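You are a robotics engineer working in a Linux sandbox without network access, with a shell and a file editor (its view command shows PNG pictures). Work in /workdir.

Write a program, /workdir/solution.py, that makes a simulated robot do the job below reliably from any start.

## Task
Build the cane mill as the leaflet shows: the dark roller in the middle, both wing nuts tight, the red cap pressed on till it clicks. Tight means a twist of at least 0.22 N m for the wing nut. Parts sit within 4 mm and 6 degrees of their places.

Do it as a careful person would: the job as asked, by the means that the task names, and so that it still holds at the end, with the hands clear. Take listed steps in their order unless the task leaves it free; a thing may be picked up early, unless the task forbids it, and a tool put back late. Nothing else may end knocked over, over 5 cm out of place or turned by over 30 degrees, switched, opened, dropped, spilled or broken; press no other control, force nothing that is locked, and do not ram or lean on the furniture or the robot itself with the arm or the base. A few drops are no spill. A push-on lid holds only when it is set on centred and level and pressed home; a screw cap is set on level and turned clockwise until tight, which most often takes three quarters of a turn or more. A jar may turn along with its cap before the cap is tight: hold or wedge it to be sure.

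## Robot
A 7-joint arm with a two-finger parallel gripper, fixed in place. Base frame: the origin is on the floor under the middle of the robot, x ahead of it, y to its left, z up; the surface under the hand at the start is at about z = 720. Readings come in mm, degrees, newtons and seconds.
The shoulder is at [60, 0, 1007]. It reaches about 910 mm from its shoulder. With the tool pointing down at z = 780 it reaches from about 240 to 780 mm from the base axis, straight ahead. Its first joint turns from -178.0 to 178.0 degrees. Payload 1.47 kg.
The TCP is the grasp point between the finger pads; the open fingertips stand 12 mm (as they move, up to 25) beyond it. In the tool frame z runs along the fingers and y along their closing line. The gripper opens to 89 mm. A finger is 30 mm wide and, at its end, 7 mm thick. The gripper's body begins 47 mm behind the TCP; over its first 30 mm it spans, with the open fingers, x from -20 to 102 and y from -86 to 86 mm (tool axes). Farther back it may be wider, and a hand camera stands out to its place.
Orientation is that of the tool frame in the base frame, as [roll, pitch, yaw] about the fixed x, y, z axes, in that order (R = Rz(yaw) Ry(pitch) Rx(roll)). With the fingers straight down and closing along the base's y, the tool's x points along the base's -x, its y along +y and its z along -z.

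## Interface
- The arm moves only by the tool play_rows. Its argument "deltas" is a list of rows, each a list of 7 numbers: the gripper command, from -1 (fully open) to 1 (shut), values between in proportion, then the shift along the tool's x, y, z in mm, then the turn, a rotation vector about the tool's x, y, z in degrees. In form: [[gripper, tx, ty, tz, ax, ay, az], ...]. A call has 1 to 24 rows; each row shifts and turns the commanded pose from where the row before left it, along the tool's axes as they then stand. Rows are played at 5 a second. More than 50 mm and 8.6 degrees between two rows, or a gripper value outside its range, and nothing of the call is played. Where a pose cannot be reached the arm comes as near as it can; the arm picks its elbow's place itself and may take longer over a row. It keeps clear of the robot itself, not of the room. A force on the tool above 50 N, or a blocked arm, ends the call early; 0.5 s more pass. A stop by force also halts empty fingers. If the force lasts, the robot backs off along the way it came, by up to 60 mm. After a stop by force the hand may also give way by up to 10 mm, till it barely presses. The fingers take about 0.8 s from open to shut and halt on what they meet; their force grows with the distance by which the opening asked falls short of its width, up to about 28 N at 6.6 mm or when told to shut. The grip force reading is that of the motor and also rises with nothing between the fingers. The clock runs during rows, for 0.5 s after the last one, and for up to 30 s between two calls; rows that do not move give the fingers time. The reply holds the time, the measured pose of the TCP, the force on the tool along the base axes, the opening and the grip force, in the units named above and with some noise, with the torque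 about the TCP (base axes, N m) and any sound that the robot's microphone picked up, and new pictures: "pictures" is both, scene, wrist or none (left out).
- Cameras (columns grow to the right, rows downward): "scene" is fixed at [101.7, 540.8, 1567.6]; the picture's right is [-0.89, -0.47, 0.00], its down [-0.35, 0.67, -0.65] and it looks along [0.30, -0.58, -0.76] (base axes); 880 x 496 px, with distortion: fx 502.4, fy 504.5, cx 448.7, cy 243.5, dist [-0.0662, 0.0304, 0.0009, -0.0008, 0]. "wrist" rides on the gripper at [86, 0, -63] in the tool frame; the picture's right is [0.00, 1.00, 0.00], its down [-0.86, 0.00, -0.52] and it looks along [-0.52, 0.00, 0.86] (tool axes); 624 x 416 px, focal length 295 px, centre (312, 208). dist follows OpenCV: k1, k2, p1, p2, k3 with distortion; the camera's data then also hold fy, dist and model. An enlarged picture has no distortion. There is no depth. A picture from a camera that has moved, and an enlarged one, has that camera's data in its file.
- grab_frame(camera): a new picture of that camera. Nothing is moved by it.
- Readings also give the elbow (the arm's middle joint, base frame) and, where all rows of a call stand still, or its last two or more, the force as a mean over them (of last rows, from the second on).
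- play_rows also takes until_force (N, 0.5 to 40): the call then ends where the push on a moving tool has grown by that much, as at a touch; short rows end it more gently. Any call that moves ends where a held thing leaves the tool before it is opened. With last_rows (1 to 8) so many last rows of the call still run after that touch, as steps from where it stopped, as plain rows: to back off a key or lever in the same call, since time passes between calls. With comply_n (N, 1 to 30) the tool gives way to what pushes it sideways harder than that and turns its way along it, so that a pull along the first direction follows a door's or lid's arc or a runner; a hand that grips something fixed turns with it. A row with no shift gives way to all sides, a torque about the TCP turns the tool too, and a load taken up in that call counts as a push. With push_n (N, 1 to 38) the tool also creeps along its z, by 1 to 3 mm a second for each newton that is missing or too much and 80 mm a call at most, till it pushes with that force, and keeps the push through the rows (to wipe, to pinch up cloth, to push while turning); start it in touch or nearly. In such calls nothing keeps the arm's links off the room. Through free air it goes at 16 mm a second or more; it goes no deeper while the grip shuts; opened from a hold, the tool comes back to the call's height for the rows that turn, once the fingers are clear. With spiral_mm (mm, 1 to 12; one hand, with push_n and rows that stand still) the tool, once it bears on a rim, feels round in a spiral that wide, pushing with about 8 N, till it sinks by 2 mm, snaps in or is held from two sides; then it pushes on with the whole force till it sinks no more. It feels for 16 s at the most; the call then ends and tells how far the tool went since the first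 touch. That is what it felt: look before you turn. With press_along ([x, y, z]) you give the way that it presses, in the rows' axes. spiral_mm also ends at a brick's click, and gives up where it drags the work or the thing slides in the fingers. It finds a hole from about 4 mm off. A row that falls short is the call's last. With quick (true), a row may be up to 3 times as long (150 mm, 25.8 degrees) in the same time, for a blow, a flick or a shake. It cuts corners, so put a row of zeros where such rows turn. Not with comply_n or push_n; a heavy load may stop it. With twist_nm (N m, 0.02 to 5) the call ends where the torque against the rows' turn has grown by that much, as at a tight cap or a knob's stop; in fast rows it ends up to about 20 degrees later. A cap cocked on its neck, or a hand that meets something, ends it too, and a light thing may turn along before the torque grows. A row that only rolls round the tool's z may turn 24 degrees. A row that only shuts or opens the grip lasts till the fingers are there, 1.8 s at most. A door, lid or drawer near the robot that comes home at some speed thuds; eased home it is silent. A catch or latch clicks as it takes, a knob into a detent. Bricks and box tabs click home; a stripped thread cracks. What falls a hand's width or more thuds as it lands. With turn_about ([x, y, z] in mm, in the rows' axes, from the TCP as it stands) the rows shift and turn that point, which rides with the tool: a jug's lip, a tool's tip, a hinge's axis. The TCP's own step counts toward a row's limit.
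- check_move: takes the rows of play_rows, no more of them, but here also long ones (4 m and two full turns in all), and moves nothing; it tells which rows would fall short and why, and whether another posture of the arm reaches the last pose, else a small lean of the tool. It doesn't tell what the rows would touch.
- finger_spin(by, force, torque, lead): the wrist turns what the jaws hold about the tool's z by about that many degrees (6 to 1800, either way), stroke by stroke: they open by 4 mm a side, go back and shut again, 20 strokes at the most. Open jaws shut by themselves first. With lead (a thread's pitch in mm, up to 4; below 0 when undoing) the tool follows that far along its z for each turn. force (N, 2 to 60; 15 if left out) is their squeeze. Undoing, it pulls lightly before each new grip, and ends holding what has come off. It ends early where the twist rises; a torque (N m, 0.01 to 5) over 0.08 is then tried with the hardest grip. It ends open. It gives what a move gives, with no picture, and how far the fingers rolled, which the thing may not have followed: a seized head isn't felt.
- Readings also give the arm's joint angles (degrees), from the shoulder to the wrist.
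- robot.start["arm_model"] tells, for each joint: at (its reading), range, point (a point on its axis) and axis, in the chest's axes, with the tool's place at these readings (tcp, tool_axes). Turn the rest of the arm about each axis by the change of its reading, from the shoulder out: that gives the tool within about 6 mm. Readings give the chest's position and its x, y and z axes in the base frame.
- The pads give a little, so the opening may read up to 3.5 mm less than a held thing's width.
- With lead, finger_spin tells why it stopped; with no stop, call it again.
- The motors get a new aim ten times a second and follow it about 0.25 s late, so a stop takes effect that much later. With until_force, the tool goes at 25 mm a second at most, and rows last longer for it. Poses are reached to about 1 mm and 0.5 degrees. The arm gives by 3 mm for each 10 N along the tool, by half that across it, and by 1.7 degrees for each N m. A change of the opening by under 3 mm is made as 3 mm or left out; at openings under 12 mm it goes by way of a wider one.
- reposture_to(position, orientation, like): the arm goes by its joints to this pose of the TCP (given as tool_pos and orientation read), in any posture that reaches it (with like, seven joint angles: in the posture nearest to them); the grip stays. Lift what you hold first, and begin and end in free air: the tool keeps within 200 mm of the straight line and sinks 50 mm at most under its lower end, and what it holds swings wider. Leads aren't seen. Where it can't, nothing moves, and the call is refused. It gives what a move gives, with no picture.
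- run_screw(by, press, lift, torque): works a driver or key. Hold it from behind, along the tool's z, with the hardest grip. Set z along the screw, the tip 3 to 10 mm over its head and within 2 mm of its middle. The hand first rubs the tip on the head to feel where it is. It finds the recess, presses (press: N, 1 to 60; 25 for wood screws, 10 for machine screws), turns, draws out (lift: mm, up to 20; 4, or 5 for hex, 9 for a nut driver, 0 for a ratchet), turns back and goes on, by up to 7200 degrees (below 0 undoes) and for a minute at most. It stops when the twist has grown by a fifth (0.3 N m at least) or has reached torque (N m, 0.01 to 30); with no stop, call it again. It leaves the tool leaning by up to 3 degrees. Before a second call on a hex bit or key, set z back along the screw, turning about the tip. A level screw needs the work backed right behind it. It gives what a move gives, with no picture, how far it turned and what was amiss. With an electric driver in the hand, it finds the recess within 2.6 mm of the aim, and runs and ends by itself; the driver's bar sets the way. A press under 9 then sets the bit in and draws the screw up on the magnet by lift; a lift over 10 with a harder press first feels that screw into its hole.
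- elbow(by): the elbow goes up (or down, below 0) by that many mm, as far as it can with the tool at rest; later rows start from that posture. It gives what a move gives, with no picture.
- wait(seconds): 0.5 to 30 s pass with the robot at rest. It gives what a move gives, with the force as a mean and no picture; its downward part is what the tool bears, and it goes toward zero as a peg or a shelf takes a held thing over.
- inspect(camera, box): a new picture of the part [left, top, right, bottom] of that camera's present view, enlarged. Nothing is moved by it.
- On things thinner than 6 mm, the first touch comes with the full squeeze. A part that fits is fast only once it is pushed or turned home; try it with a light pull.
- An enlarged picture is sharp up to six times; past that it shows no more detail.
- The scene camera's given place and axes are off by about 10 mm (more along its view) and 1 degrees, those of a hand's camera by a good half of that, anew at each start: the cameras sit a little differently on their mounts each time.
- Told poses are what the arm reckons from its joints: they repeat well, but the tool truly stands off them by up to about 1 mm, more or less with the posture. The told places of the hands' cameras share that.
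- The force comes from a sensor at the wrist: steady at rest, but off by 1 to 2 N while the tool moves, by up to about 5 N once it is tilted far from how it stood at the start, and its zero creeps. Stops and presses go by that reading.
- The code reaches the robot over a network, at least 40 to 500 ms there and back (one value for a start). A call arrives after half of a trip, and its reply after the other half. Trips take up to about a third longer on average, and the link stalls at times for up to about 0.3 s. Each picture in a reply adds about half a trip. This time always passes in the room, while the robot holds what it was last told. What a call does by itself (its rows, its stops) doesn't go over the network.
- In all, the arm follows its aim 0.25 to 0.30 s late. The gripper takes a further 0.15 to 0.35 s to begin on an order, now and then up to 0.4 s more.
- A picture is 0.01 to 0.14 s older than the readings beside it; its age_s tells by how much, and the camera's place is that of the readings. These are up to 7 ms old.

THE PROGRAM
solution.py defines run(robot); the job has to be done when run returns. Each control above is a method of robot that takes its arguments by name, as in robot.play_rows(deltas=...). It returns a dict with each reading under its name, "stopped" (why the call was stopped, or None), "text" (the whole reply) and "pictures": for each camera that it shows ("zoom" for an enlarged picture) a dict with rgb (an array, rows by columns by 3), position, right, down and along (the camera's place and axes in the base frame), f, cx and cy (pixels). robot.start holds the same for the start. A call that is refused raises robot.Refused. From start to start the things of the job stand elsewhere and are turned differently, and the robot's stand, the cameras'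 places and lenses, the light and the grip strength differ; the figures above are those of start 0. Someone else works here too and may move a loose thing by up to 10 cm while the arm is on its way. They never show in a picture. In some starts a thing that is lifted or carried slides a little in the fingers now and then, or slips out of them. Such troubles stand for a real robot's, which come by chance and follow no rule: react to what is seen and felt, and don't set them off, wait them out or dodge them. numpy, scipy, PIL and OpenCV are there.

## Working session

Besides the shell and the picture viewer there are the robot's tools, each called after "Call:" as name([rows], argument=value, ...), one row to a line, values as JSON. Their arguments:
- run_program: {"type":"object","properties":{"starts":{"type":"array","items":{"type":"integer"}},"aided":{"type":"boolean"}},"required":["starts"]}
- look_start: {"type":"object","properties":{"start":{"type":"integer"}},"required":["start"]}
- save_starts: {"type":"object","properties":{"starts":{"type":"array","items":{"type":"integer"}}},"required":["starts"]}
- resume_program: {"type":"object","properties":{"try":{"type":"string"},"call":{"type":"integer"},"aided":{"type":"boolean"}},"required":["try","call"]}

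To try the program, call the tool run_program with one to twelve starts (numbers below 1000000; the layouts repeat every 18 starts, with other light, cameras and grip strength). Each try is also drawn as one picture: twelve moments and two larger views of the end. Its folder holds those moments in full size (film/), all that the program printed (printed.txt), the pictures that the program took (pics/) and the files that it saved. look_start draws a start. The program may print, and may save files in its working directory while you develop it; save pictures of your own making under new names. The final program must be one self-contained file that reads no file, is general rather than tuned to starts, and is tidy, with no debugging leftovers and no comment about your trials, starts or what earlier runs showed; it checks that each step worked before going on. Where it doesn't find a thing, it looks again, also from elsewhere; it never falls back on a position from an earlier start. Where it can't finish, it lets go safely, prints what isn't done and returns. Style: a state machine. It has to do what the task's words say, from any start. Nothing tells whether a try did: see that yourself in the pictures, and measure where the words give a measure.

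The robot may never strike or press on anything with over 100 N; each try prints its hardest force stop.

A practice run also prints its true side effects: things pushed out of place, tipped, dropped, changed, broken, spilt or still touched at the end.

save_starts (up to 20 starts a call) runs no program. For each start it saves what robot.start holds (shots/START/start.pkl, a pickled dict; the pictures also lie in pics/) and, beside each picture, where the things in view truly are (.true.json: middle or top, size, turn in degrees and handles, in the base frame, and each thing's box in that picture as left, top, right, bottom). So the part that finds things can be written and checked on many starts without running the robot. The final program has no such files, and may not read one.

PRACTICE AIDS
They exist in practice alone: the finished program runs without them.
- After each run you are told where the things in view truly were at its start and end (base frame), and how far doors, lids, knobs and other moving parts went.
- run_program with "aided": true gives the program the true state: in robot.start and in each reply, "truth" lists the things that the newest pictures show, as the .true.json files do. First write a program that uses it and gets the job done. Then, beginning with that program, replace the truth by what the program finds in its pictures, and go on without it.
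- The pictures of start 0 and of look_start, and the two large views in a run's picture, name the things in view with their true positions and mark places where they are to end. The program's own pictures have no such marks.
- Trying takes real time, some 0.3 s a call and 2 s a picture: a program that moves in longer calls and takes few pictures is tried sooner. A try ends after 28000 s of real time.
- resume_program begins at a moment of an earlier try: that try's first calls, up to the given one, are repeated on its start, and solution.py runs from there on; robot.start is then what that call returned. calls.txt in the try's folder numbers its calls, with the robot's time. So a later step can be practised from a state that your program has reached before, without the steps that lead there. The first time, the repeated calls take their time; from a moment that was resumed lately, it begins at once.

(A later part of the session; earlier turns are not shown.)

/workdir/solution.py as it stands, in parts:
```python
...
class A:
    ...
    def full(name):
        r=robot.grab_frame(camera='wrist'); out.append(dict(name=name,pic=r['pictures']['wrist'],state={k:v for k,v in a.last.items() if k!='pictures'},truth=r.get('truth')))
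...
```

View /tmp/b.png

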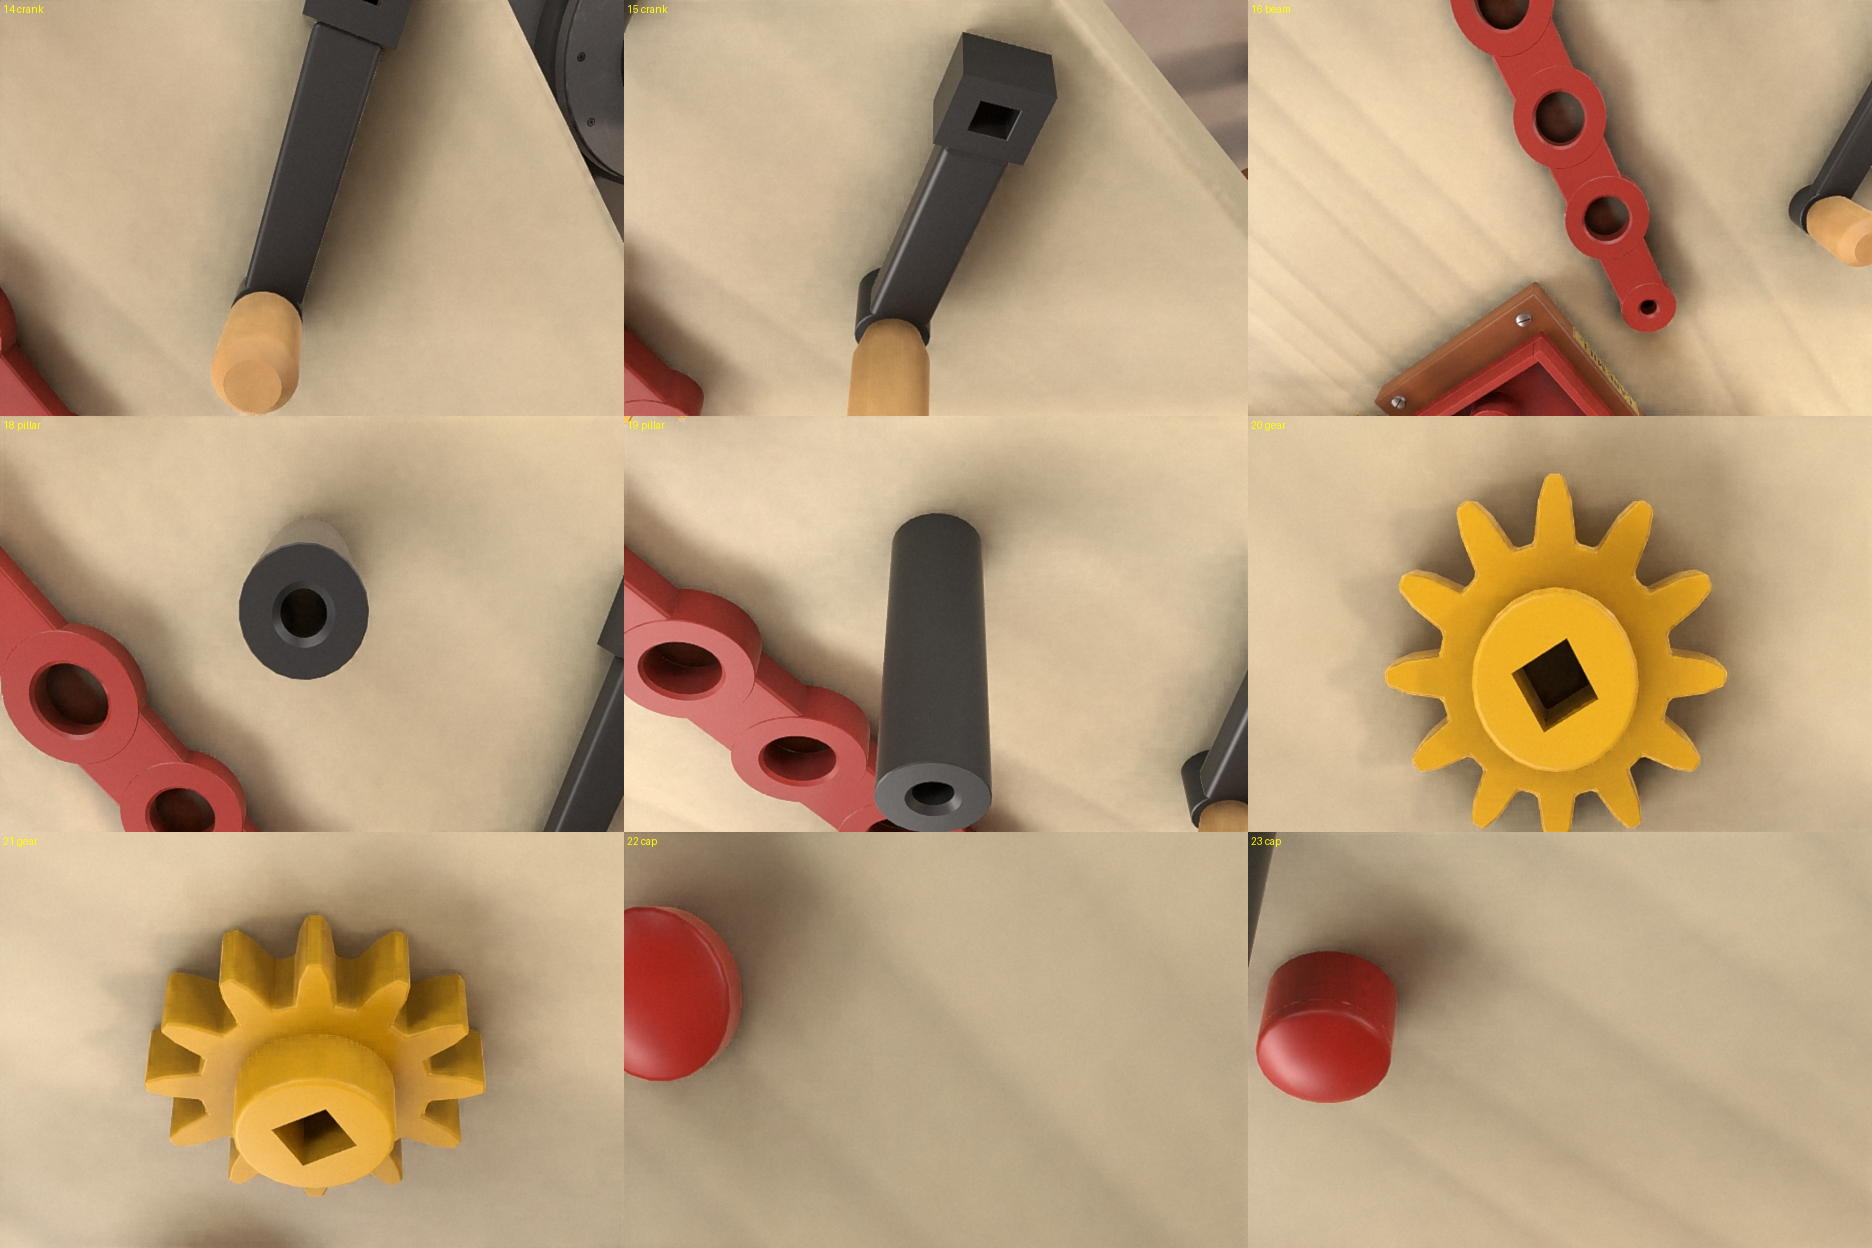

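View /tmp/a.png

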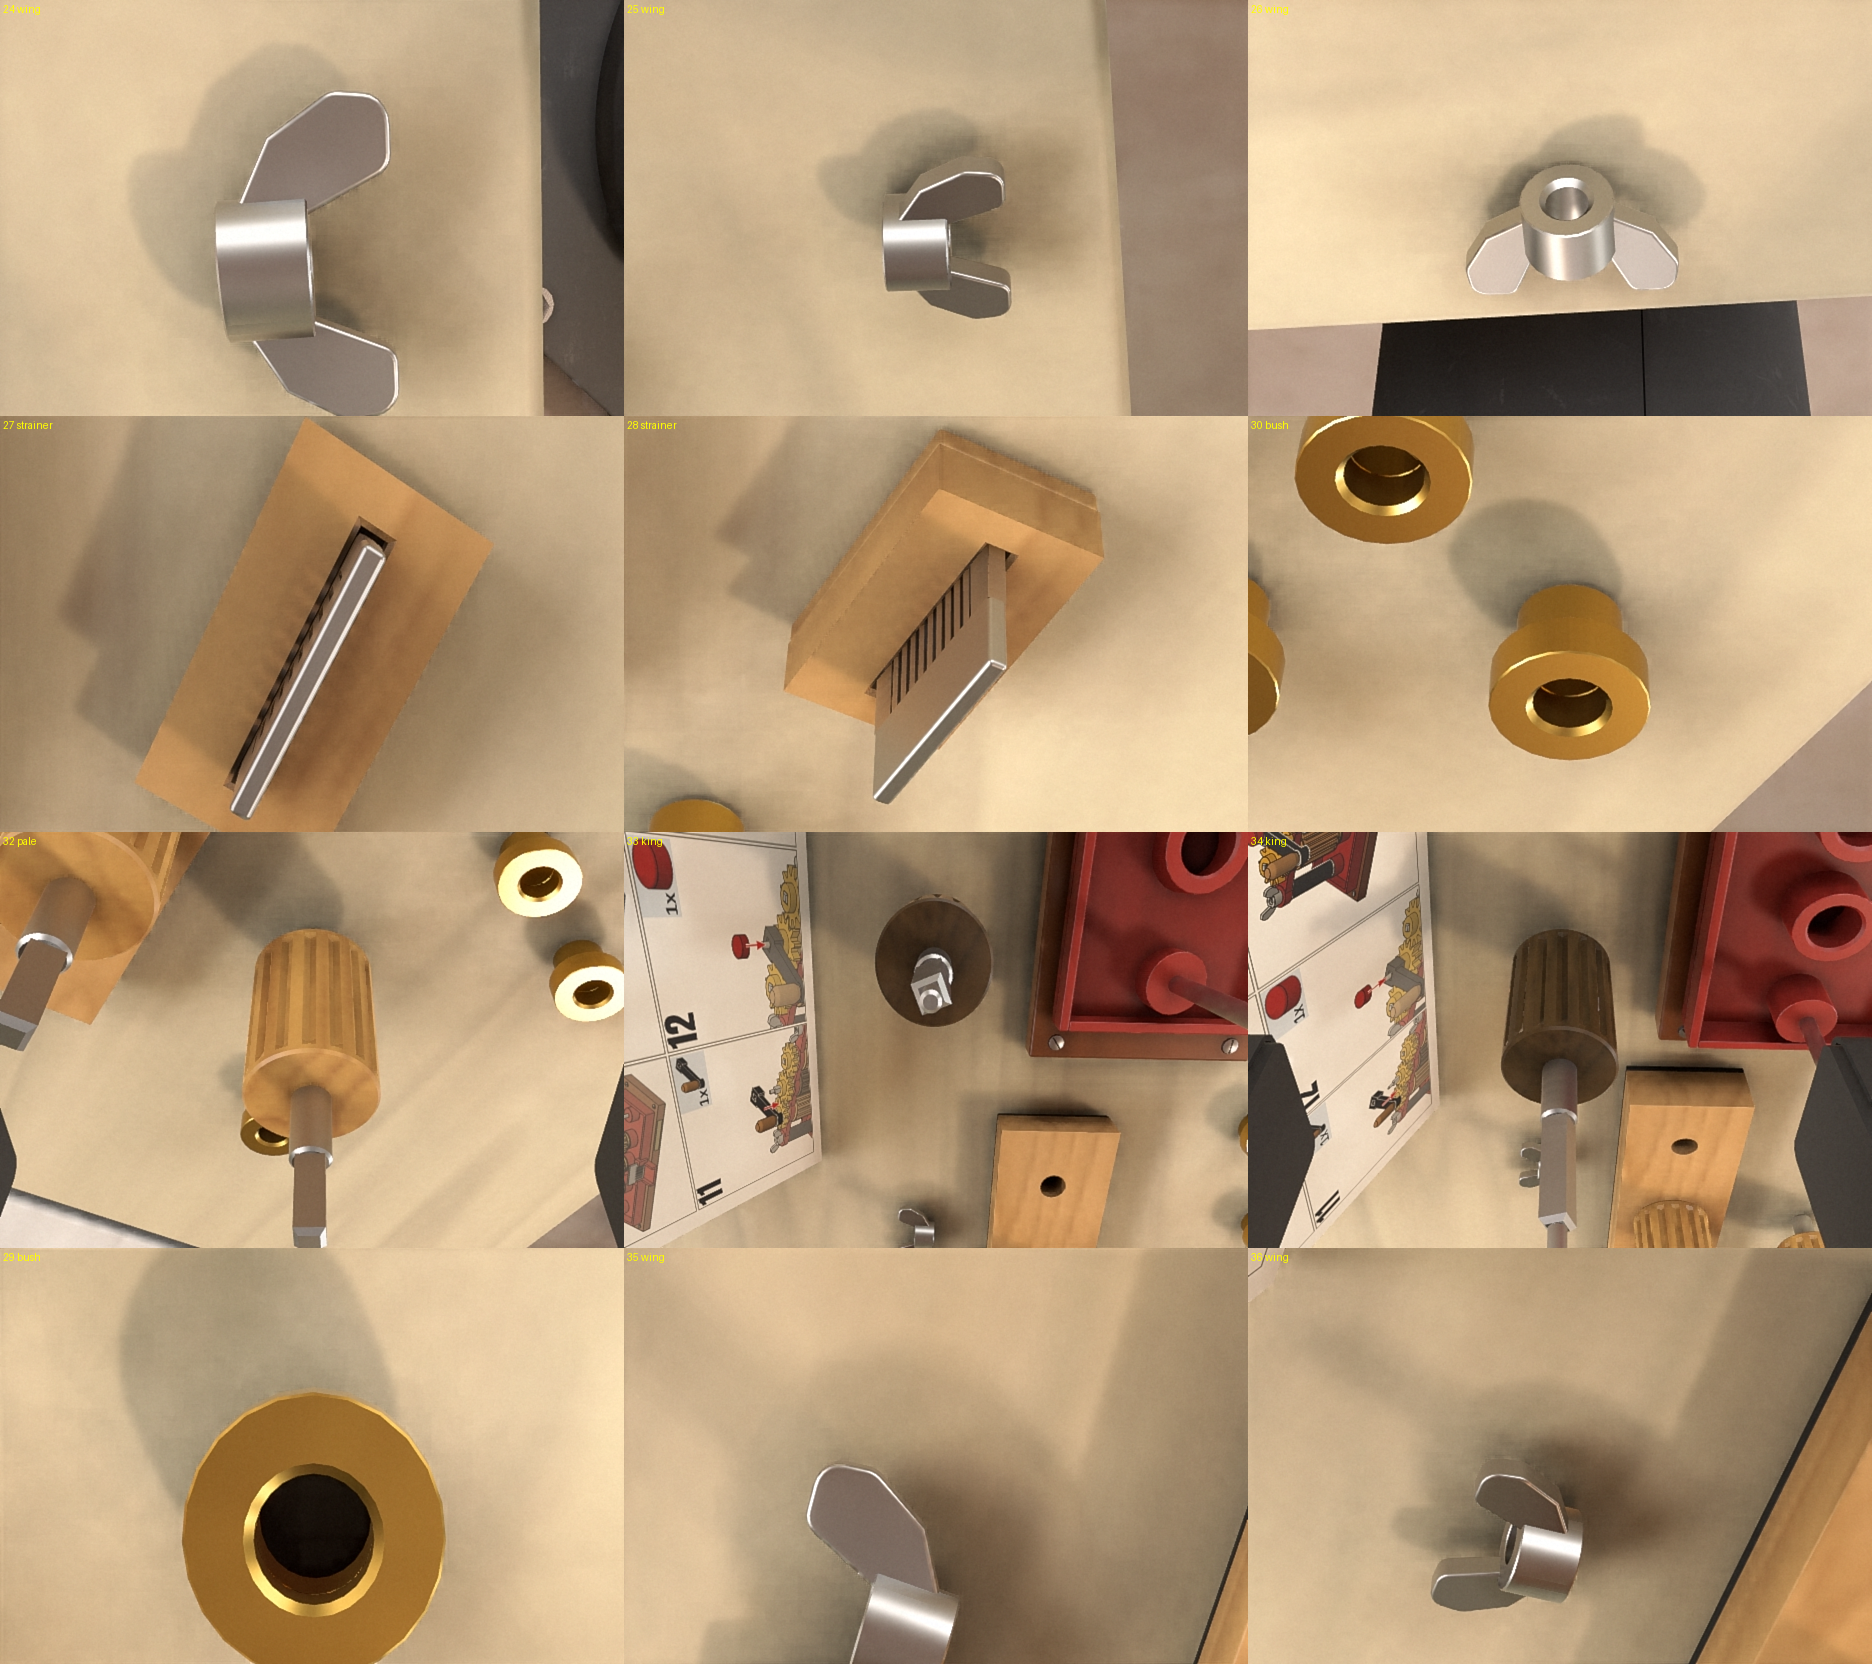

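```bash
mkdir -p /workdir/dev/src; cd /workdir/dev; cat > src/10_geometry.py <<'E'
import itertools

import cv2
import numpy as np
from scipy import ndimage
from scipy.spatial.transform import Rotation

# --------------------------------------------------------------------------------------
# Poses (4 x 4 matrices, mm and degrees) and solid shapes
# --------------------------------------------------------------------------------------

X, Y, UP = np.eye(3)


def wrap(angle, period=360.0):
    return (angle + period / 2) % period - period / 2


def unit(v):
    v = np.asarray(v, float)
    return v / np.maximum(np.linalg.norm(v, axis=-1, keepdims=True), 1e-9)


def heading(v):
    return float(np.degrees(np.arctan2(v[1], v[0])))


def angle_between(a, b):
    return float(np.degrees(np.arccos(np.clip(unit(a) @ unit(b), -1, 1))))


def turn(rotvec):
    return Rotation.from_rotvec(np.asarray(rotvec, float), degrees=True).as_matrix()


def turn_of(R):
    return Rotation.from_matrix(R).as_rotvec(degrees=True)


def pose(p=(0, 0, 0), R=None, yaw=0.0):
    T = np.eye(4)
    T[:3, :3] = turn(UP * yaw) if R is None else R
    T[:3, 3] = p
    return T


def inverse(T):
    return pose(-T[:3, :3].T @ T[:3, 3], T[:3, :3].T)


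def apply(T, points):
    return np.asarray(points, float) @ T[:3, :3].T + T[:3, 3]


def shifted(T, by):
    return pose(T[:3, 3] + by, T[:3, :3])


def turned(T, rotvec, about):
    """The pose T turned about a point, both given in T's parent frame."""
    R = turn(rotvec)
    return pose(about + R @ (T[:3, 3] - about), R @ T[:3, :3])


def circle(r, x=0.0, y=0.0, sides=32):
    a = np.arange(sides) * 2 * np.pi / sides
    return np.c_[x + r * np.cos(a), y + r * np.sin(a)]


def rect(x0, x1, y0, y1):
    (x0, x1), (y0, y1) = sorted((x0, x1)), sorted((y0, y1))
    return np.array([[x0, y0], [x1, y0], [x1, y1], [x0, y1]], float)


def square(side):
    return rect(-side / 2, side / 2, -side / 2, side / 2)


def side_normals(outline):
    d = unit(np.roll(outline, -1, 0) - outline)
    return np.c_[d[:, 1], -d[:, 0], np.zeros(len(d))]


class Solid:
    """A convex, anticlockwise outline drawn out along z, with or without a through hole."""

    def __init__(self, outline, z0, z1, paint, hole=None, frame=np.eye(4)):
        self.outline, self.z0, self.z1 = np.asarray(outline, float), z0, z1
        self.paint, self.hole, self.frame = paint, hole, frame
        self.corners = apply(frame, [(*p, z) for z in (z0, z1) for p in self.outline])
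        self.faces = self._planes(self.outline, [(0, 0, 1, z1), (0, 0, -1, -z0)])
        self.hole_faces = None if hole is None else self._planes(hole, [])

    def _planes(self, outline, ends):
        n = side_normals(outline)
        planes = np.array([*np.c_[n, np.sum(n[:, :2] * outline, 1)], *ends])
        n = planes[:, :3] @ self.frame[:3, :3].T
        return n, planes[:, 3] + n @ self.frame[:3, 3]

    def edges(self, spacing):
        """Samples on the edges: rows of point, direction, both faces' normals, sharpness."""
        rows = []
        for outline, sign in ((self.outline, 1), (self.hole, -1)):
            if outline is None:
                continue
            normals, sharp = sign * side_normals(outline), len(outline) < 12
            for i, (a, b) in enumerate(zip(outline, np.roll(outline, -1, 0))):
                lines = [((*a, self.z1), (*b, self.z1), UP, True),
                         ((*a, self.z0), (*b, self.z0), -UP, True)]
                if sign > 0:
                    lines.append(((*a, self.z0), (*a, self.z1), normals[i - 1], sharp))
                for start, end, other, is_sharp in lines:
                    run = np.subtract(end, start)
                    count = max(1, int(round(np.linalg.norm(run) / spacing)))
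                    for t in (np.arange(count) + 0.5) / count:
                        rows.append([*(start + t * run), *unit(run), *normals[i], *other, is_sharp])
        rows = np.array(rows, float)
        for k in range(0, 12, 3):
            rows[:, k:k + 3] = rows[:, k:k + 3] @ self.frame[:3, :3].T
        rows[:, :3] += self.frame[:3, 3]
        return rows

    def blocks(self, points, eye):
        """Which of the points this solid hides from the eye."""
        rays = unit(eye - points)

        def span(normals, offsets):
            rate = rays @ normals.T
            rate[np.abs(rate) < 1e-9] = 1e-9
            t = (offsets - points @ normals.T) / rate
            return np.where(rate < 0, t, -1e9).max(1), np.where(rate > 0, t, 1e9).min(1)

        enter, leave = span(*self.faces)
        enter = np.maximum(enter, 0.0)
        leave = np.minimum(leave, np.linalg.norm(eye - points, axis=1))
        through = leave - enter
        if self.hole is not None:
            h0, h1 = span(*self.hole_faces)
            through -= np.maximum(0.0, np.minimum(leave, h1) - np.maximum(enter, h0))
        return through > 0.8

    def distance(self, points):
        """Distance of the points from the solid with its hole filled; below 0 inside."""
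        d = points @ self.faces[0].T - self.faces[1]
        side, end = d[:, :-2].max(1), d[:, -2:].max(1)
        return np.where((side > 0) & (end > 0), np.hypot(side, end), np.maximum(side, end))


def box(x0, x1, y0, y1, z0, z1, paint):
    return Solid(rect(x0, x1, y0, y1), z0, z1, paint)


def disc(r, z0, z1, paint, bore=None, x=0.0, y=0.0):
    return Solid(circle(r, x, y), z0, z1, paint, None if bore is None else circle(bore, x, y))


class Shape:
    """A rigid thing made of solids."""

    def __init__(self, solids, spacing=2.0):
        self.solids, self.spacing, self._edges = solids, spacing, None
        self.corners = np.vstack([s.corners for s in solids])
        self.middle = (self.corners.min(0) + self.corners.max(0)) / 2
        self.radius = float(np.linalg.norm(self.corners - self.middle, axis=1).max())

    @property
    def edges(self):
        """The solids' edge samples, less those that lie in a joint between two solids."""
        if self._edges is None:
            rows = np.vstack([s.edges(self.spacing) for s in self.solids])
            p, n1, n2 = rows[:, :3], rows[:, 6:9], rows[:, 9:12]
            free = [self.distance(p + 0.3 * (a * n1 + b * n2), holes=True) > 0
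                    for a, b in ((1, 1), (1, -1), (-1, 1))]
            seam = free[0] & (free[1] != free[2]) | ~free[0] & ~free[1] & ~free[2]
            self._edges = rows[~seam | (rows[:, 12] == 0) & free[0]]
        return self._edges

    def distance(self, points, holes=False):
        nearest = np.full(len(points), 1e9)
        for s in self.solids:
            d = s.distance(points)
            if holes and s.hole is not None:
                d = np.maximum(d, -(points @ s.hole_faces[0].T - s.hole_faces[1]).max(1))
            nearest = np.minimum(nearest, d)
        return nearest

    def hides(self, points, eye):
        rays = unit(eye - points)
        near = np.linalg.norm(np.cross(self.middle - points, rays), axis=1) < self.radius
        hidden = np.zeros(len(points), bool)
        for s in self.solids:
            todo = np.flatnonzero(near & ~hidden)
            if len(todo):
                hidden[todo] = s.blocks(points[todo], eye)
        return hidden

    def seen_edges(self, eye):
        """Indices of the edge samples that show from the eye (in the shape's own frame)."""
        e = self.edges
        rays = eye - e[:, :3]
        a, b = np.sum(rays * e[:, 6:9], 1) > 0, np.sum(rays * e[:, 9:12], 1) > 0
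        index = np.flatnonzero(np.where(e[:, 12] > 0, a | b, a != b))
        lifted = e[index, :3] + 0.1 * (e[index, 6:9] + e[index, 9:12])
        return index[~self.hides(lifted, eye)]


E
cat > tk.py <<'E'
# dev toolkit: loads the source pieces
import glob,os,pickle,sys,time
_here=os.path.dirname(os.path.abspath(__file__))
def load(upto=99):
    g={}
    for f in sorted(glob.glob(_here+'/src/*.py')):
        if int(os.path.basename(f)[:2])<=upto: exec(compile(open(f).read(),f,'exec'),g)
    return g
E
cat > /tmp/rect.py <<'E'
import sys; sys.path.insert(0,'/workdir/dev')
import tk; globals().update(tk.load(10))
import pickle
V=pickle.load(open('/workdir/dev/views0.pkl','rb'))
def ray(i,u,v):
    c=V[i]['pic']; return c['position'],unit(c['along']+c['right']*(u-c['cx'])/c['f']+c['down']*(v-c['cy'])/c['f'])
def tri(*obs):
    A=np.zeros((3,3));b=np.zeros(3)
    for o in obs:
        p,d=ray(*o);M=np.eye(3)-np.outer(d,d);A+=M;b+=M@p
    return np.linalg.solve(A,b)
def on(i,u,v,z):
    p,d=ray(i,u,v); return p+d*(z-p[2])/d[2]
np.set_printoptions(precision=1,suppress=True)
if __name__=='__main__':
    print('socket',tri((0,323,150),(9,327,177)))
    print('stud top',tri((9,330,48),(0,0,0)) )
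    for n,(u,v) in dict(c=(396,241),l=(281,241),r=(511,240),ro=(436,241),ri=(421,241),boss=(157,242),bossr=(189,242),wallo=(90,114),walli=(104,128),wallf=(135,345),plate=(54,86),screw=(77,120),p1=(333,317),p2=(352,361),p3=(450,361),sp=(345,401),sp2=(428,401)).items():
        print(n,on(2,u,v,757))
    print('fingers',V[1]['state']['tool_pos'],V[1]['pic']['position'])
E
python3 /tmp/rect.py
```

```text
socket [580.5 -73.5 765.9]
stud top [ 612.5 -147.   870.9]
c [572.6 -82.  757. ]
l [572.5 -29.5 757. ]
r [ 573.2 -134.6  757. ]
ro [ 572.6 -100.3  757. ]
ri [572.6 -93.5 757. ]
boss [571.9  27.2 757. ]
bossr [572.   12.6 757. ]
wallo [626.3  49.  757. ]
walli [620.9  44.  757. ]
wallf [520.   43.9 757. ]
plate [637.  62. 757.]
screw [624.   54.8 757. ]
p1 [535.1 -53.8 757. ]
p2 [511.3 -63.7 757. ]
p3 [ 511.4 -112.9  757. ]
sp [488.1 -60.8 757. ]
sp2 [ 488.2 -103.8  757. ]
fingers [583.9, -28.7, 949.5] [ 584.1 -114.9 1013. ]
```

```bash
cd /workdir/dev; cat > src/30_vision.py <<'E'
# --------------------------------------------------------------------------------------
# Pictures, and the fitting of shapes to their edges
# --------------------------------------------------------------------------------------

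def sample(image, uv):
    """Bilinear samples of an image at pixel places uv (..., 2)."""
    flat = uv.reshape(-1, 2).astype(np.float32)
    padded = np.resize(flat, (-(-len(flat) // 512) * 512, 2)).reshape(-1, 512, 2)
    values = cv2.remap(image, padded, None, cv2.INTER_LINEAR, borderMode=cv2.BORDER_REPLICATE)
    return values.reshape(padded.shape[0] * 512, -1)[:len(flat)].reshape(*uv.shape[:-1], -1)


class View:
    """A picture of the hand's camera, with the pose of the tool that took it."""

    def __init__(self, picture, hand_eye, opening):
        self.rgb = np.asarray(picture["rgb"])
        self.f = picture["f"]
        self.centre = np.array([picture["cx"], picture["cy"]]) - 0.5
        axes = np.c_[picture["right"], picture["down"], picture["along"]]
        told = pose(picture["position"], Rotation.from_matrix(axes).as_matrix())
        self.tool = told @ inverse(NOMINAL_HAND_EYE)
        self.hand_eye, self.opening = hand_eye, opening
        light = np.log(cv2.GaussianBlur(self.rgb.astype(np.float32), (0, 0), 0.9) + 14.0)
        r, g, b = cv2.split(light)
        self.tones = cv2.merge([(r + g + b) / 3, 1.5 * (r - g), 1.2 * (g - b)])
        self._ridges = {}

    @property
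    def camera(self):
        return self.tool @ self.hand_eye

    def pixels(self, in_camera):
        return self.centre + self.f * in_camera[..., :2] / np.maximum(in_camera[..., 2:], 1.0)

    def project(self, points):
        return self.pixels(apply(inverse(self.camera), points))

    def contains(self, uv, border=3):
        height, width = self.rgb.shape[:2]
        return np.all((uv > border) & (uv < (width - border, height - border)), axis=-1)

    def scale(self, point):
        """Pixels per mm at a point."""
        return self.f / max(apply(inverse(self.camera), point)[2], 30.0)

    def on_level(self, uv, z):
        """Where the rays through these pixels meet the level z."""
        rays = np.c_[(np.atleast_2d(uv) - self.centre) / self.f, np.ones(len(np.atleast_2d(uv)))]
        rays, eye = rays @ self.camera[:3, :3].T, self.camera[:3, 3]
        return eye + rays * ((z - eye[2]) / np.minimum(rays[:, 2:], -1e-3))

    def hidden(self, points, others):
        """Which points the fingers or the other things, as (shape, pose) pairs, hide."""
        hidden = np.zeros(len(points), bool)
        for shape, T in [(finger_shape(self.opening, 1.0), self.tool), *others]:
            back = inverse(T)
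            hidden |= shape.hides(apply(back, points), apply(back, self.camera[:3, 3]))
        return hidden

    def outline(self, shape, T, others=(), most=500):
        """Points and directions (in the shape's frame) of its edges that this view shows."""
        edges = shape.edges[shape.seen_edges(apply(inverse(T), self.camera[:3, 3]))]
        edges = edges[self.contains(self.project(apply(T, edges[:, :3])))]
        edges = edges[np.linspace(0, len(edges) - 1, min(most, len(edges))).astype(int)]
        edges = edges[~self.hidden(apply(T, edges[:, :3]), others)]
        return edges[:, :3], edges[:, 3:6]

    def normals(self, in_camera, directions):
        along = self.pixels(in_camera + 0.1 * directions) - self.pixels(in_camera)
        return unit(along)[..., ::-1] * (1, -1)

    def ridges(self, blur):
        """For eight directions, how much each pixel looks like an edge across it."""
        blur = max(1, int(round(blur)))
        if blur not in self._ridges:
            gx, gy = (cv2.Sobel(self.tones, -1, *d, scale=1 / 8) for d in ((1, 0), (0, 1)))
            xx, xy, yy = (gx * gx).sum(2), (gx * gy).sum(2), (gy * gy).sum(2)
            power = np.hypot(xx - yy, 2 * xy)
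            strength, direction = power / (power + EDGE_STEP ** 2), np.arctan2(2 * xy, xx - yy)
            grow = cv2.getStructuringElement(cv2.MORPH_ELLIPSE, (blur | 1, blur | 1))
            layers = [strength * np.maximum(np.cos(direction - k * np.pi / 4), 0) ** 2
                      for k in range(8)]
            self._ridges[blur] = np.array([cv2.GaussianBlur(cv2.dilate(m, grow), (0, 0), blur / 2)
                                           for m in layers])
        return self._ridges[blur]

    def edge_scores(self, points, directions, poses, blur):
        """For each pose, how well the outline lies on edges of the picture (0 to 1)."""
        T = (inverse(self.camera) @ poses).astype(np.float32)
        R = T[:, :3, :3].transpose(0, 2, 1)
        at = points.astype(np.float32) @ R + T[:, None, :3, 3]
        uv, n = self.pixels(at), self.normals(at, directions.astype(np.float32) @ R)
        layer = np.round(np.arctan2(n[..., 1], n[..., 0]) * 8 / np.pi).astype(int) % 8
        inside = self.contains(uv, 1)
        u, v = np.moveaxis(np.round(uv * inside[..., None]).astype(int), -1, 0)
        return np.where(inside, self.ridges(blur)[layer, v, u], 0.2).mean(1)

    def nearest_edges(self, uv, n, reach):
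        """Along each normal: the offset of the likeliest edge, and its strength (0 to 1)."""
        steps = np.arange(-int(2 * reach + 3), int(2 * reach + 3) + 1)
        line = uv[:, None] + n[:, None] * steps[:, None]
        side = (n[:, ::-1] * (1.5, -1.5))[:, None]
        tones = sum(sample(self.tones, line + k * side) for k in (-1, 0, 1)) / 3
        slope = np.linalg.norm(tones[:, 2:] - tones[:, :-2], axis=2) / 2
        before, here, after = slope[:, :-2], slope[:, 1:-1], slope[:, 2:]
        peak = (here >= before) & (here > after)
        offset = steps[2:-2] + 0.5 * (before - after) / np.minimum(before - 2 * here + after, -1e-6)
        strength = peak * here ** 2 / (here ** 2 + EDGE_STEP ** 2)
        best = np.argmax(strength * here ** 0.25 * np.exp(-0.5 * (offset / reach) ** 2), axis=1)
        pick = np.arange(len(uv)), best
        return np.where(peak[pick], offset[pick], 0.0), strength[pick]


EDGE_STEP = 0.025       # slope of the tones per pixel that counts as half an edge


def settle_on_edges(sightings, spread, reach):
    """Find the unknowns that lay outlines on the pictures' edges.

    A sighting is (view, points, directions, place), where place(unknowns) gives the pose of
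    the outline in the camera. The unknowns are expected within spread of zero, and the
    outlines within reach (mm) of their edges. Returns the unknowns and, for each sighting,
    the share of its outline that lies on an edge.
    """
    spread = np.asarray(spread, float)
    unknowns, nudges = np.zeros(len(spread)), np.eye(len(spread)) * 0.01
    for now in np.r_[np.geomspace(max(reach, 0.3), 0.3, 6), 0.3, 0.3]:
        H, g, support = np.diag(spread ** -2), -unknowns / spread ** 2, []
        for view, points, directions, place in sightings:
            if len(points) < 5:
                support.append(0.0)
                continue
            T = place(unknowns)
            at = apply(T, points)
            uv, n = view.pixels(at), view.normals(at, directions @ T[:3, :3].T)
            scale = view.f / np.median(at[:, 2])
            width = max(now * scale, 1.2)
            offset, strength = view.nearest_edges(uv, n, width)
            J = np.array([np.sum((view.pixels(apply(place(unknowns + d), points)) - uv) * n, 1)
                          for d in nudges]).T / 0.01
            weight = strength / (1 + (offset / width) ** 2) ** 2
            weight *= min(1.0, 150 / len(points)) / width ** 2
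            H, g = H + J.T @ (J * weight[:, None]), g + J.T @ (weight * offset)
            support.append(float(np.mean(strength * (np.abs(offset) < 1.5 * width))))
        unknowns = unknowns + np.linalg.solve(H, g)
    return unknowns, support


def nudged(T, axes, about, six):
    """T shifted (mm) and turned (degrees) along the given axes, about a point."""
    return shifted(turned(T, axes @ six[3:], about), axes @ six[:3])


def fit_pose(views, shape, T, spread, others=(), reach=1.5, axes=np.eye(3), about=None):
    """Refine a pose; spread holds how far it may shift and turn along the axes."""
    free = np.flatnonzero(spread)
    about = apply(T, shape.middle) if about is None else about
    spreads = np.asarray(spread, float)[free]

    def moved(unknowns):
        return nudged(T, axes, about, np.eye(6)[:, free] @ unknowns)

    sightings = [(v, *v.outline(shape, T, others), lambda u, back=inverse(v.camera): back @ moved(u))
                 for v in views]
    unknowns, support = settle_on_edges(sightings, spreads, reach)
    counts = [len(s[1]) for s in sightings]
    return moved(unknowns), float(np.dot(support, counts) / max(sum(counts), 1))


E
cat > src/20_shapes.py <<'E'
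NOMINAL_HAND_EYE = pose((86.3, 0.0, -63.3), turn((0, -31.2, 0)) @ turn((0, 0, 90)))


def fingertip(opening):
    """How far the fingertips stand beyond the TCP."""
    return float(np.sqrt(55.0 ** 2 - (opening / 2 - 9.0) ** 2) - 29.9)


def finger_shape(opening, grown=0.0):
    """Both fingers, in the tool's frame."""
    tip, inner = fingertip(opening), opening / 2
    return Shape([solid for s in (1, -1) for solid in (
        box(-15 - grown, 15 + grown, s * inner, s * (inner + 7 + grown), tip - 38, tip + grown, "black"),
        box(-15 - grown, 15 + grown, s * (inner + 4), s * (inner + 14), tip - 65, tip - 6, "black"))])


E
cat > /tmp/nom.py <<'E'
import sys; sys.path.insert(0,'/workdir/dev')
import tk; globals().update(tk.load(30))
import pickle
V=pickle.load(open('/workdir/dev/views0.pkl','rb'))
o=[]
for v in V:
    c=v['pic'];s=v['state']
    T=pose(s['tool_pos'],Rotation.from_euler('xyz',s['orientation'],degrees=True).as_matrix())
    C=inverse(T)@pose(c['position'],np.c_[c['right'],c['down'],c['along']])
    o.append([*C[:3,3],*turn_of(C[:3,:3]@turn((0,0,-90)))])
o=np.array(o);print(np.median(o,0),o.std(0))
E
python3 /tmp/nom.py
```

```text
[ 8.56512917e+01  1.97921626e-01 -6.36990640e+01  6.17265850e-02
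 -3.11350429e+01  4.00334670e-03] [0.37664176 0.40845858 0.15578735 0.05564442 0.04099368 0.03799423]
```

```bash
cd /workdir/dev; cat >> /tmp/nom.py <<'E'
np.set_printoptions(precision=2,suppress=True)
for v,r in list(zip(V,o))[:20]: print(v['name'],r,v['state']['orientation'])
for s in range(0,18,2):
    d=pickle.load(open(f'/workdir/shots/{s}/start.pkl','rb'));c=d['pictures']['wrist']
    T=pose(d['tool_pos'],Rotation.from_euler('xyz',d['orientation'],degrees=True).as_matrix())
    C=inverse(T)@pose(c['position'],np.c_[c['right'],c['down'],c['along']])
    print(s,np.r_[C[:3,3],turn_of(C[:3,:3]@turn((0,0,-90)))])
E
python3 /tmp/nom.py
```

```text
[ 8.56512917e+01  1.97921626e-01 -6.36990640e+01  6.17265850e-02
 -3.11350429e+01  4.00334670e-03] [0.37664176 0.40845858 0.15578735 0.05564442 0.04099368 0.03799423]
base [ 85.98   0.17 -63.8    0.04 -31.12   0.01] [179.8, 0.2, -89.9]
full [ 85.98   0.17 -63.8    0.04 -31.12   0.  ] [179.8, 0.2, -89.9]
base [ 86.04  -0.48 -63.75   0.06 -31.13   0.03] [179.8, -0.3, 0.2]
full [ 86.04  -0.48 -63.75   0.06 -31.13   0.05] [179.8, -0.3, 0.2]
base [ 86.82  -0.43 -63.9   -0.07 -31.12   0.08] [-179.8, -0.2, 89.8]
full [ 86.82  -0.33 -64.    -0.07 -31.13   0.09] [-179.8, -0.2, 89.8]
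base [ 85.98   0.66 -63.85  -0.04 -31.16  -0.  ] [-179.9, -0.1, -160.1]
full [ 86.07   0.7  -63.75  -0.04 -31.15  -0.02] [-179.9, -0.1, -160.1]
spout [ 86.07   0.7  -63.75  -0.04 -31.14  -0.02] [-179.9, -0.1, -160.1]
base [ 85.38   0.42 -63.5    0.14 -31.14   0.04] [179.8, 0.2, -90.2]
full [ 85.38   0.52 -63.6    0.15 -31.13   0.06] [179.8, 0.2, -90.2]
spout [ 85.38   0.52 -63.7    0.15 -31.13   0.05] [179.8, 0.2, -90.2]
stud [ 85.38   0.52 -63.7    0.16 -31.13   0.06] [179.8, 0.2, -90.2]
base [ 85.62   0.39 -63.6    0.07 -31.13   0.02] [-179.9, -0.2, -89.8]
crank [ 85.75   0.06 -63.95   0.05 -31.12  -0.08] [179.9, 0.3, -126.2]
crank [ 85.3    0.66 -63.41   0.08 -31.2   -0.01] [-179.9, -0.4, -126.0]
beam [ 85.65   0.31 -63.7    0.08 -31.18  -0.01] [179.9, 0.4, -125.7]
beam [ 85.39   0.71 -63.56   0.07 -31.14  -0.01] [-179.9, -0.3, -125.7]
pillar [ 85.74   0.97 -63.55   0.07 -31.25   0.02] [-179.9, -0.1, -134.7]
pillar [ 85.78   0.78 -63.5    0.04 -31.19  -0.  ] [-179.9, 0.0, -135.4]
0 [ 86.39   0.53 -63.75  -0.04 -31.21   0.  ]
2 [ 85.8   -0.05 -63.8   -0.03 -31.11  -0.01]
4 [ 86.7    0.   -63.8   -0.05 -31.06  -0.03]
6 [ 85.4   -0.15 -63.7   -0.13 -31.17   0.02]
8 [ 86.11   0.59 -63.75  -0.1  -31.15  -0.07]
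10 [ 85.4   -0.3  -63.6    0.02 -31.06  -0.08]
12 [ 86.69   0.59 -63.65  -0.07 -31.13  -0.12]
14 [ 86.1    0.6  -63.2    0.08 -31.15  -0.06]
16 [ 86.81   0.45 -63.85  -0.01 -31.18  -0.09]
```

```bash
cd /workdir/dev; sed -i 's/pose((86.3, 0.0, -63.3), turn((0, -31.2, 0))/pose((86.0, 0.0, -63.7), turn((0, -31.14, 0))/' src/20_shapes.py; cat >> src/30_vision.py <<'E'
def search_pose(views, shape, T, span, step, yaws=(0.0,), others=()):
    """The best pose on a level grid round T, and its edge score."""
    ticks = np.arange(-np.ceil(span / step), np.ceil(span / step) + 1) * step
    shifts = np.array([(x, y, 0) for x in ticks for y in ticks if np.hypot(x, y) <= span + step])
    middle, best = apply(T, shape.middle), (-1.0, T)
    for yaw in yaws:
        start = turned(T, UP * yaw, middle)
        poses = np.repeat(start[None], len(shifts), 0)
        poses[:, :3, 3] += shifts
        total, count = np.zeros(len(poses)), 0
        for view in views:
            points, directions = view.outline(shape, start, others, most=160)
            if len(points) > 10:
                blur = step * view.scale(middle)
                total += len(points) * view.edge_scores(points, directions, poses, blur)
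                count += len(points)
        if count and total.max() / count > best[0]:
            best = total.max() / count, poses[total.argmax()]
    return best[1], float(best[0])


E
cat >> tk.py <<'E'
def draw(g,view,items,up=1,others=(),col=(0,255,0)):
    import numpy as np,cv2
    im=view.rgb.copy()
    if up!=1: im=cv2.resize(im,None,fx=up,fy=up,interpolation=cv2.INTER_CUBIC)
    for sh,T in items:
        p,d=view.outline(sh,T,[o for o in others if o[0] is not sh],most=100000)
        for u in (view.project(g['apply'](T,p))+.5)*up-.5:
            cv2.circle(im,(int(round(u[0]*16)),int(round(u[1]*16))),10,col,-1,cv2.LINE_AA,4)
    return im
def mont(ims,cols=3,out='/tmp/a.png',labels=None):
    from PIL import Image,ImageDraw
    w=max(i.shape[1] for i in ims);h=max(i.shape[0] for i in ims)
    W=Image.new('RGB',(w*cols,h*((len(ims)+cols-1)//cols)))
    for j,i in enumerate(ims):
        im=Image.fromarray(i)
        if labels: ImageDraw.Draw(im).text((3,3),str(labels[j]),fill=(0,255,255))
        W.paste(im,((j%cols)*w,(j//cols)*h))
    W.save(out)
E
cat > /tmp/cal0.py <<'E'
import sys; sys.path.insert(0,'/workdir/dev')
import tk; G=tk.load(30); globals().update(G)
import pickle,time
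np.set_printoptions(precision=2,suppress=True)
V=pickle.load(open('/workdir/dev/views0.pkl','rb'))
HE=NOMINAL_HAND_EYE
W=[View(v['pic'],HE,88.8) for v in V]
ring=lambda r,z,b=None,x=0:disc(r,z-.01,z,'r',b,x)
bush=Shape([ring(16,23,8.5)],1); pil=Shape([disc(12.5,0,75,'k',6)],1.5); gear=Shape([ring(13.5,22)],1)
sock=Shape([ring(17.5,42,12,x) for x in(-50,0,50)],1)
items=[(29,bush,pose((347,184,720))),(30,bush,pose((347,184,720))),(18,pil,pose((373,-313,720))),(19,pil,pose((373,-313,720))),(20,gear,pose((366,-419,720))),(21,gear,pose((366,-419,720)))]+[(i,sock,pose((578,-78,720),yaw=90)) for i in (0,2,4,6,9)]
ims=[];obs=[]
for i,sh,T in items:
    t=time.time();T1,s=search_pose([W[i]],sh,T,14,1.0)
    T2,s2=fit_pose([W[i]],sh,T1,[3,3,3,0,0,3])
    print(i,T2[:3,3]-T[:3,3],heading(T2[:3,0]),round(s,2),round(s2,2),round(time.time()-t,2))
    ims.append(tk.draw(G,W[i],[(sh,T2)])); obs.append((i,sh,T,T2))
tk.mont(ims[1:10]); pickle.dump([(o[0],o[2],o[3]) for o in obs],open('/tmp/obs.pkl','wb'))
E
python3 /tmp/cal0.py
```

```text
29 [-3.3  7.4  0.7] 0.5310091846250518 0.84 0.96 0.21
30 [-4.7   5.99  0.93] 0.25376978954193713 0.81 0.94 0.15
18 [6.68 5.37 1.5 ] -0.005434797725493795 0.5 0.72 0.16
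19 [6.45 6.25 1.93] 2.5128247203576364 0.85 0.94 0.16
20 [6.36 3.64 3.93] -0.28229740476538895 0.91 0.96 0.12
21 [6.49 5.68 1.14] 0.1627649670280359 0.87 0.92 0.15
0 [3.27 4.78 6.47] 90.06108581412829 0.8 0.75 0.17
2 [-2.94 -2.65  5.35] 89.88096103982934 0.77 0.61 0.13
4 [ 4.35 -8.42  3.57] 90.05695470183227 0.75 0.64 0.13
6 [7.99 1.15 5.7 ] 90.33017008546182 0.68 0.72 0.13
9 [2.57 5.04 5.63] 89.89951582791242 0.77 0.81 0.13
```

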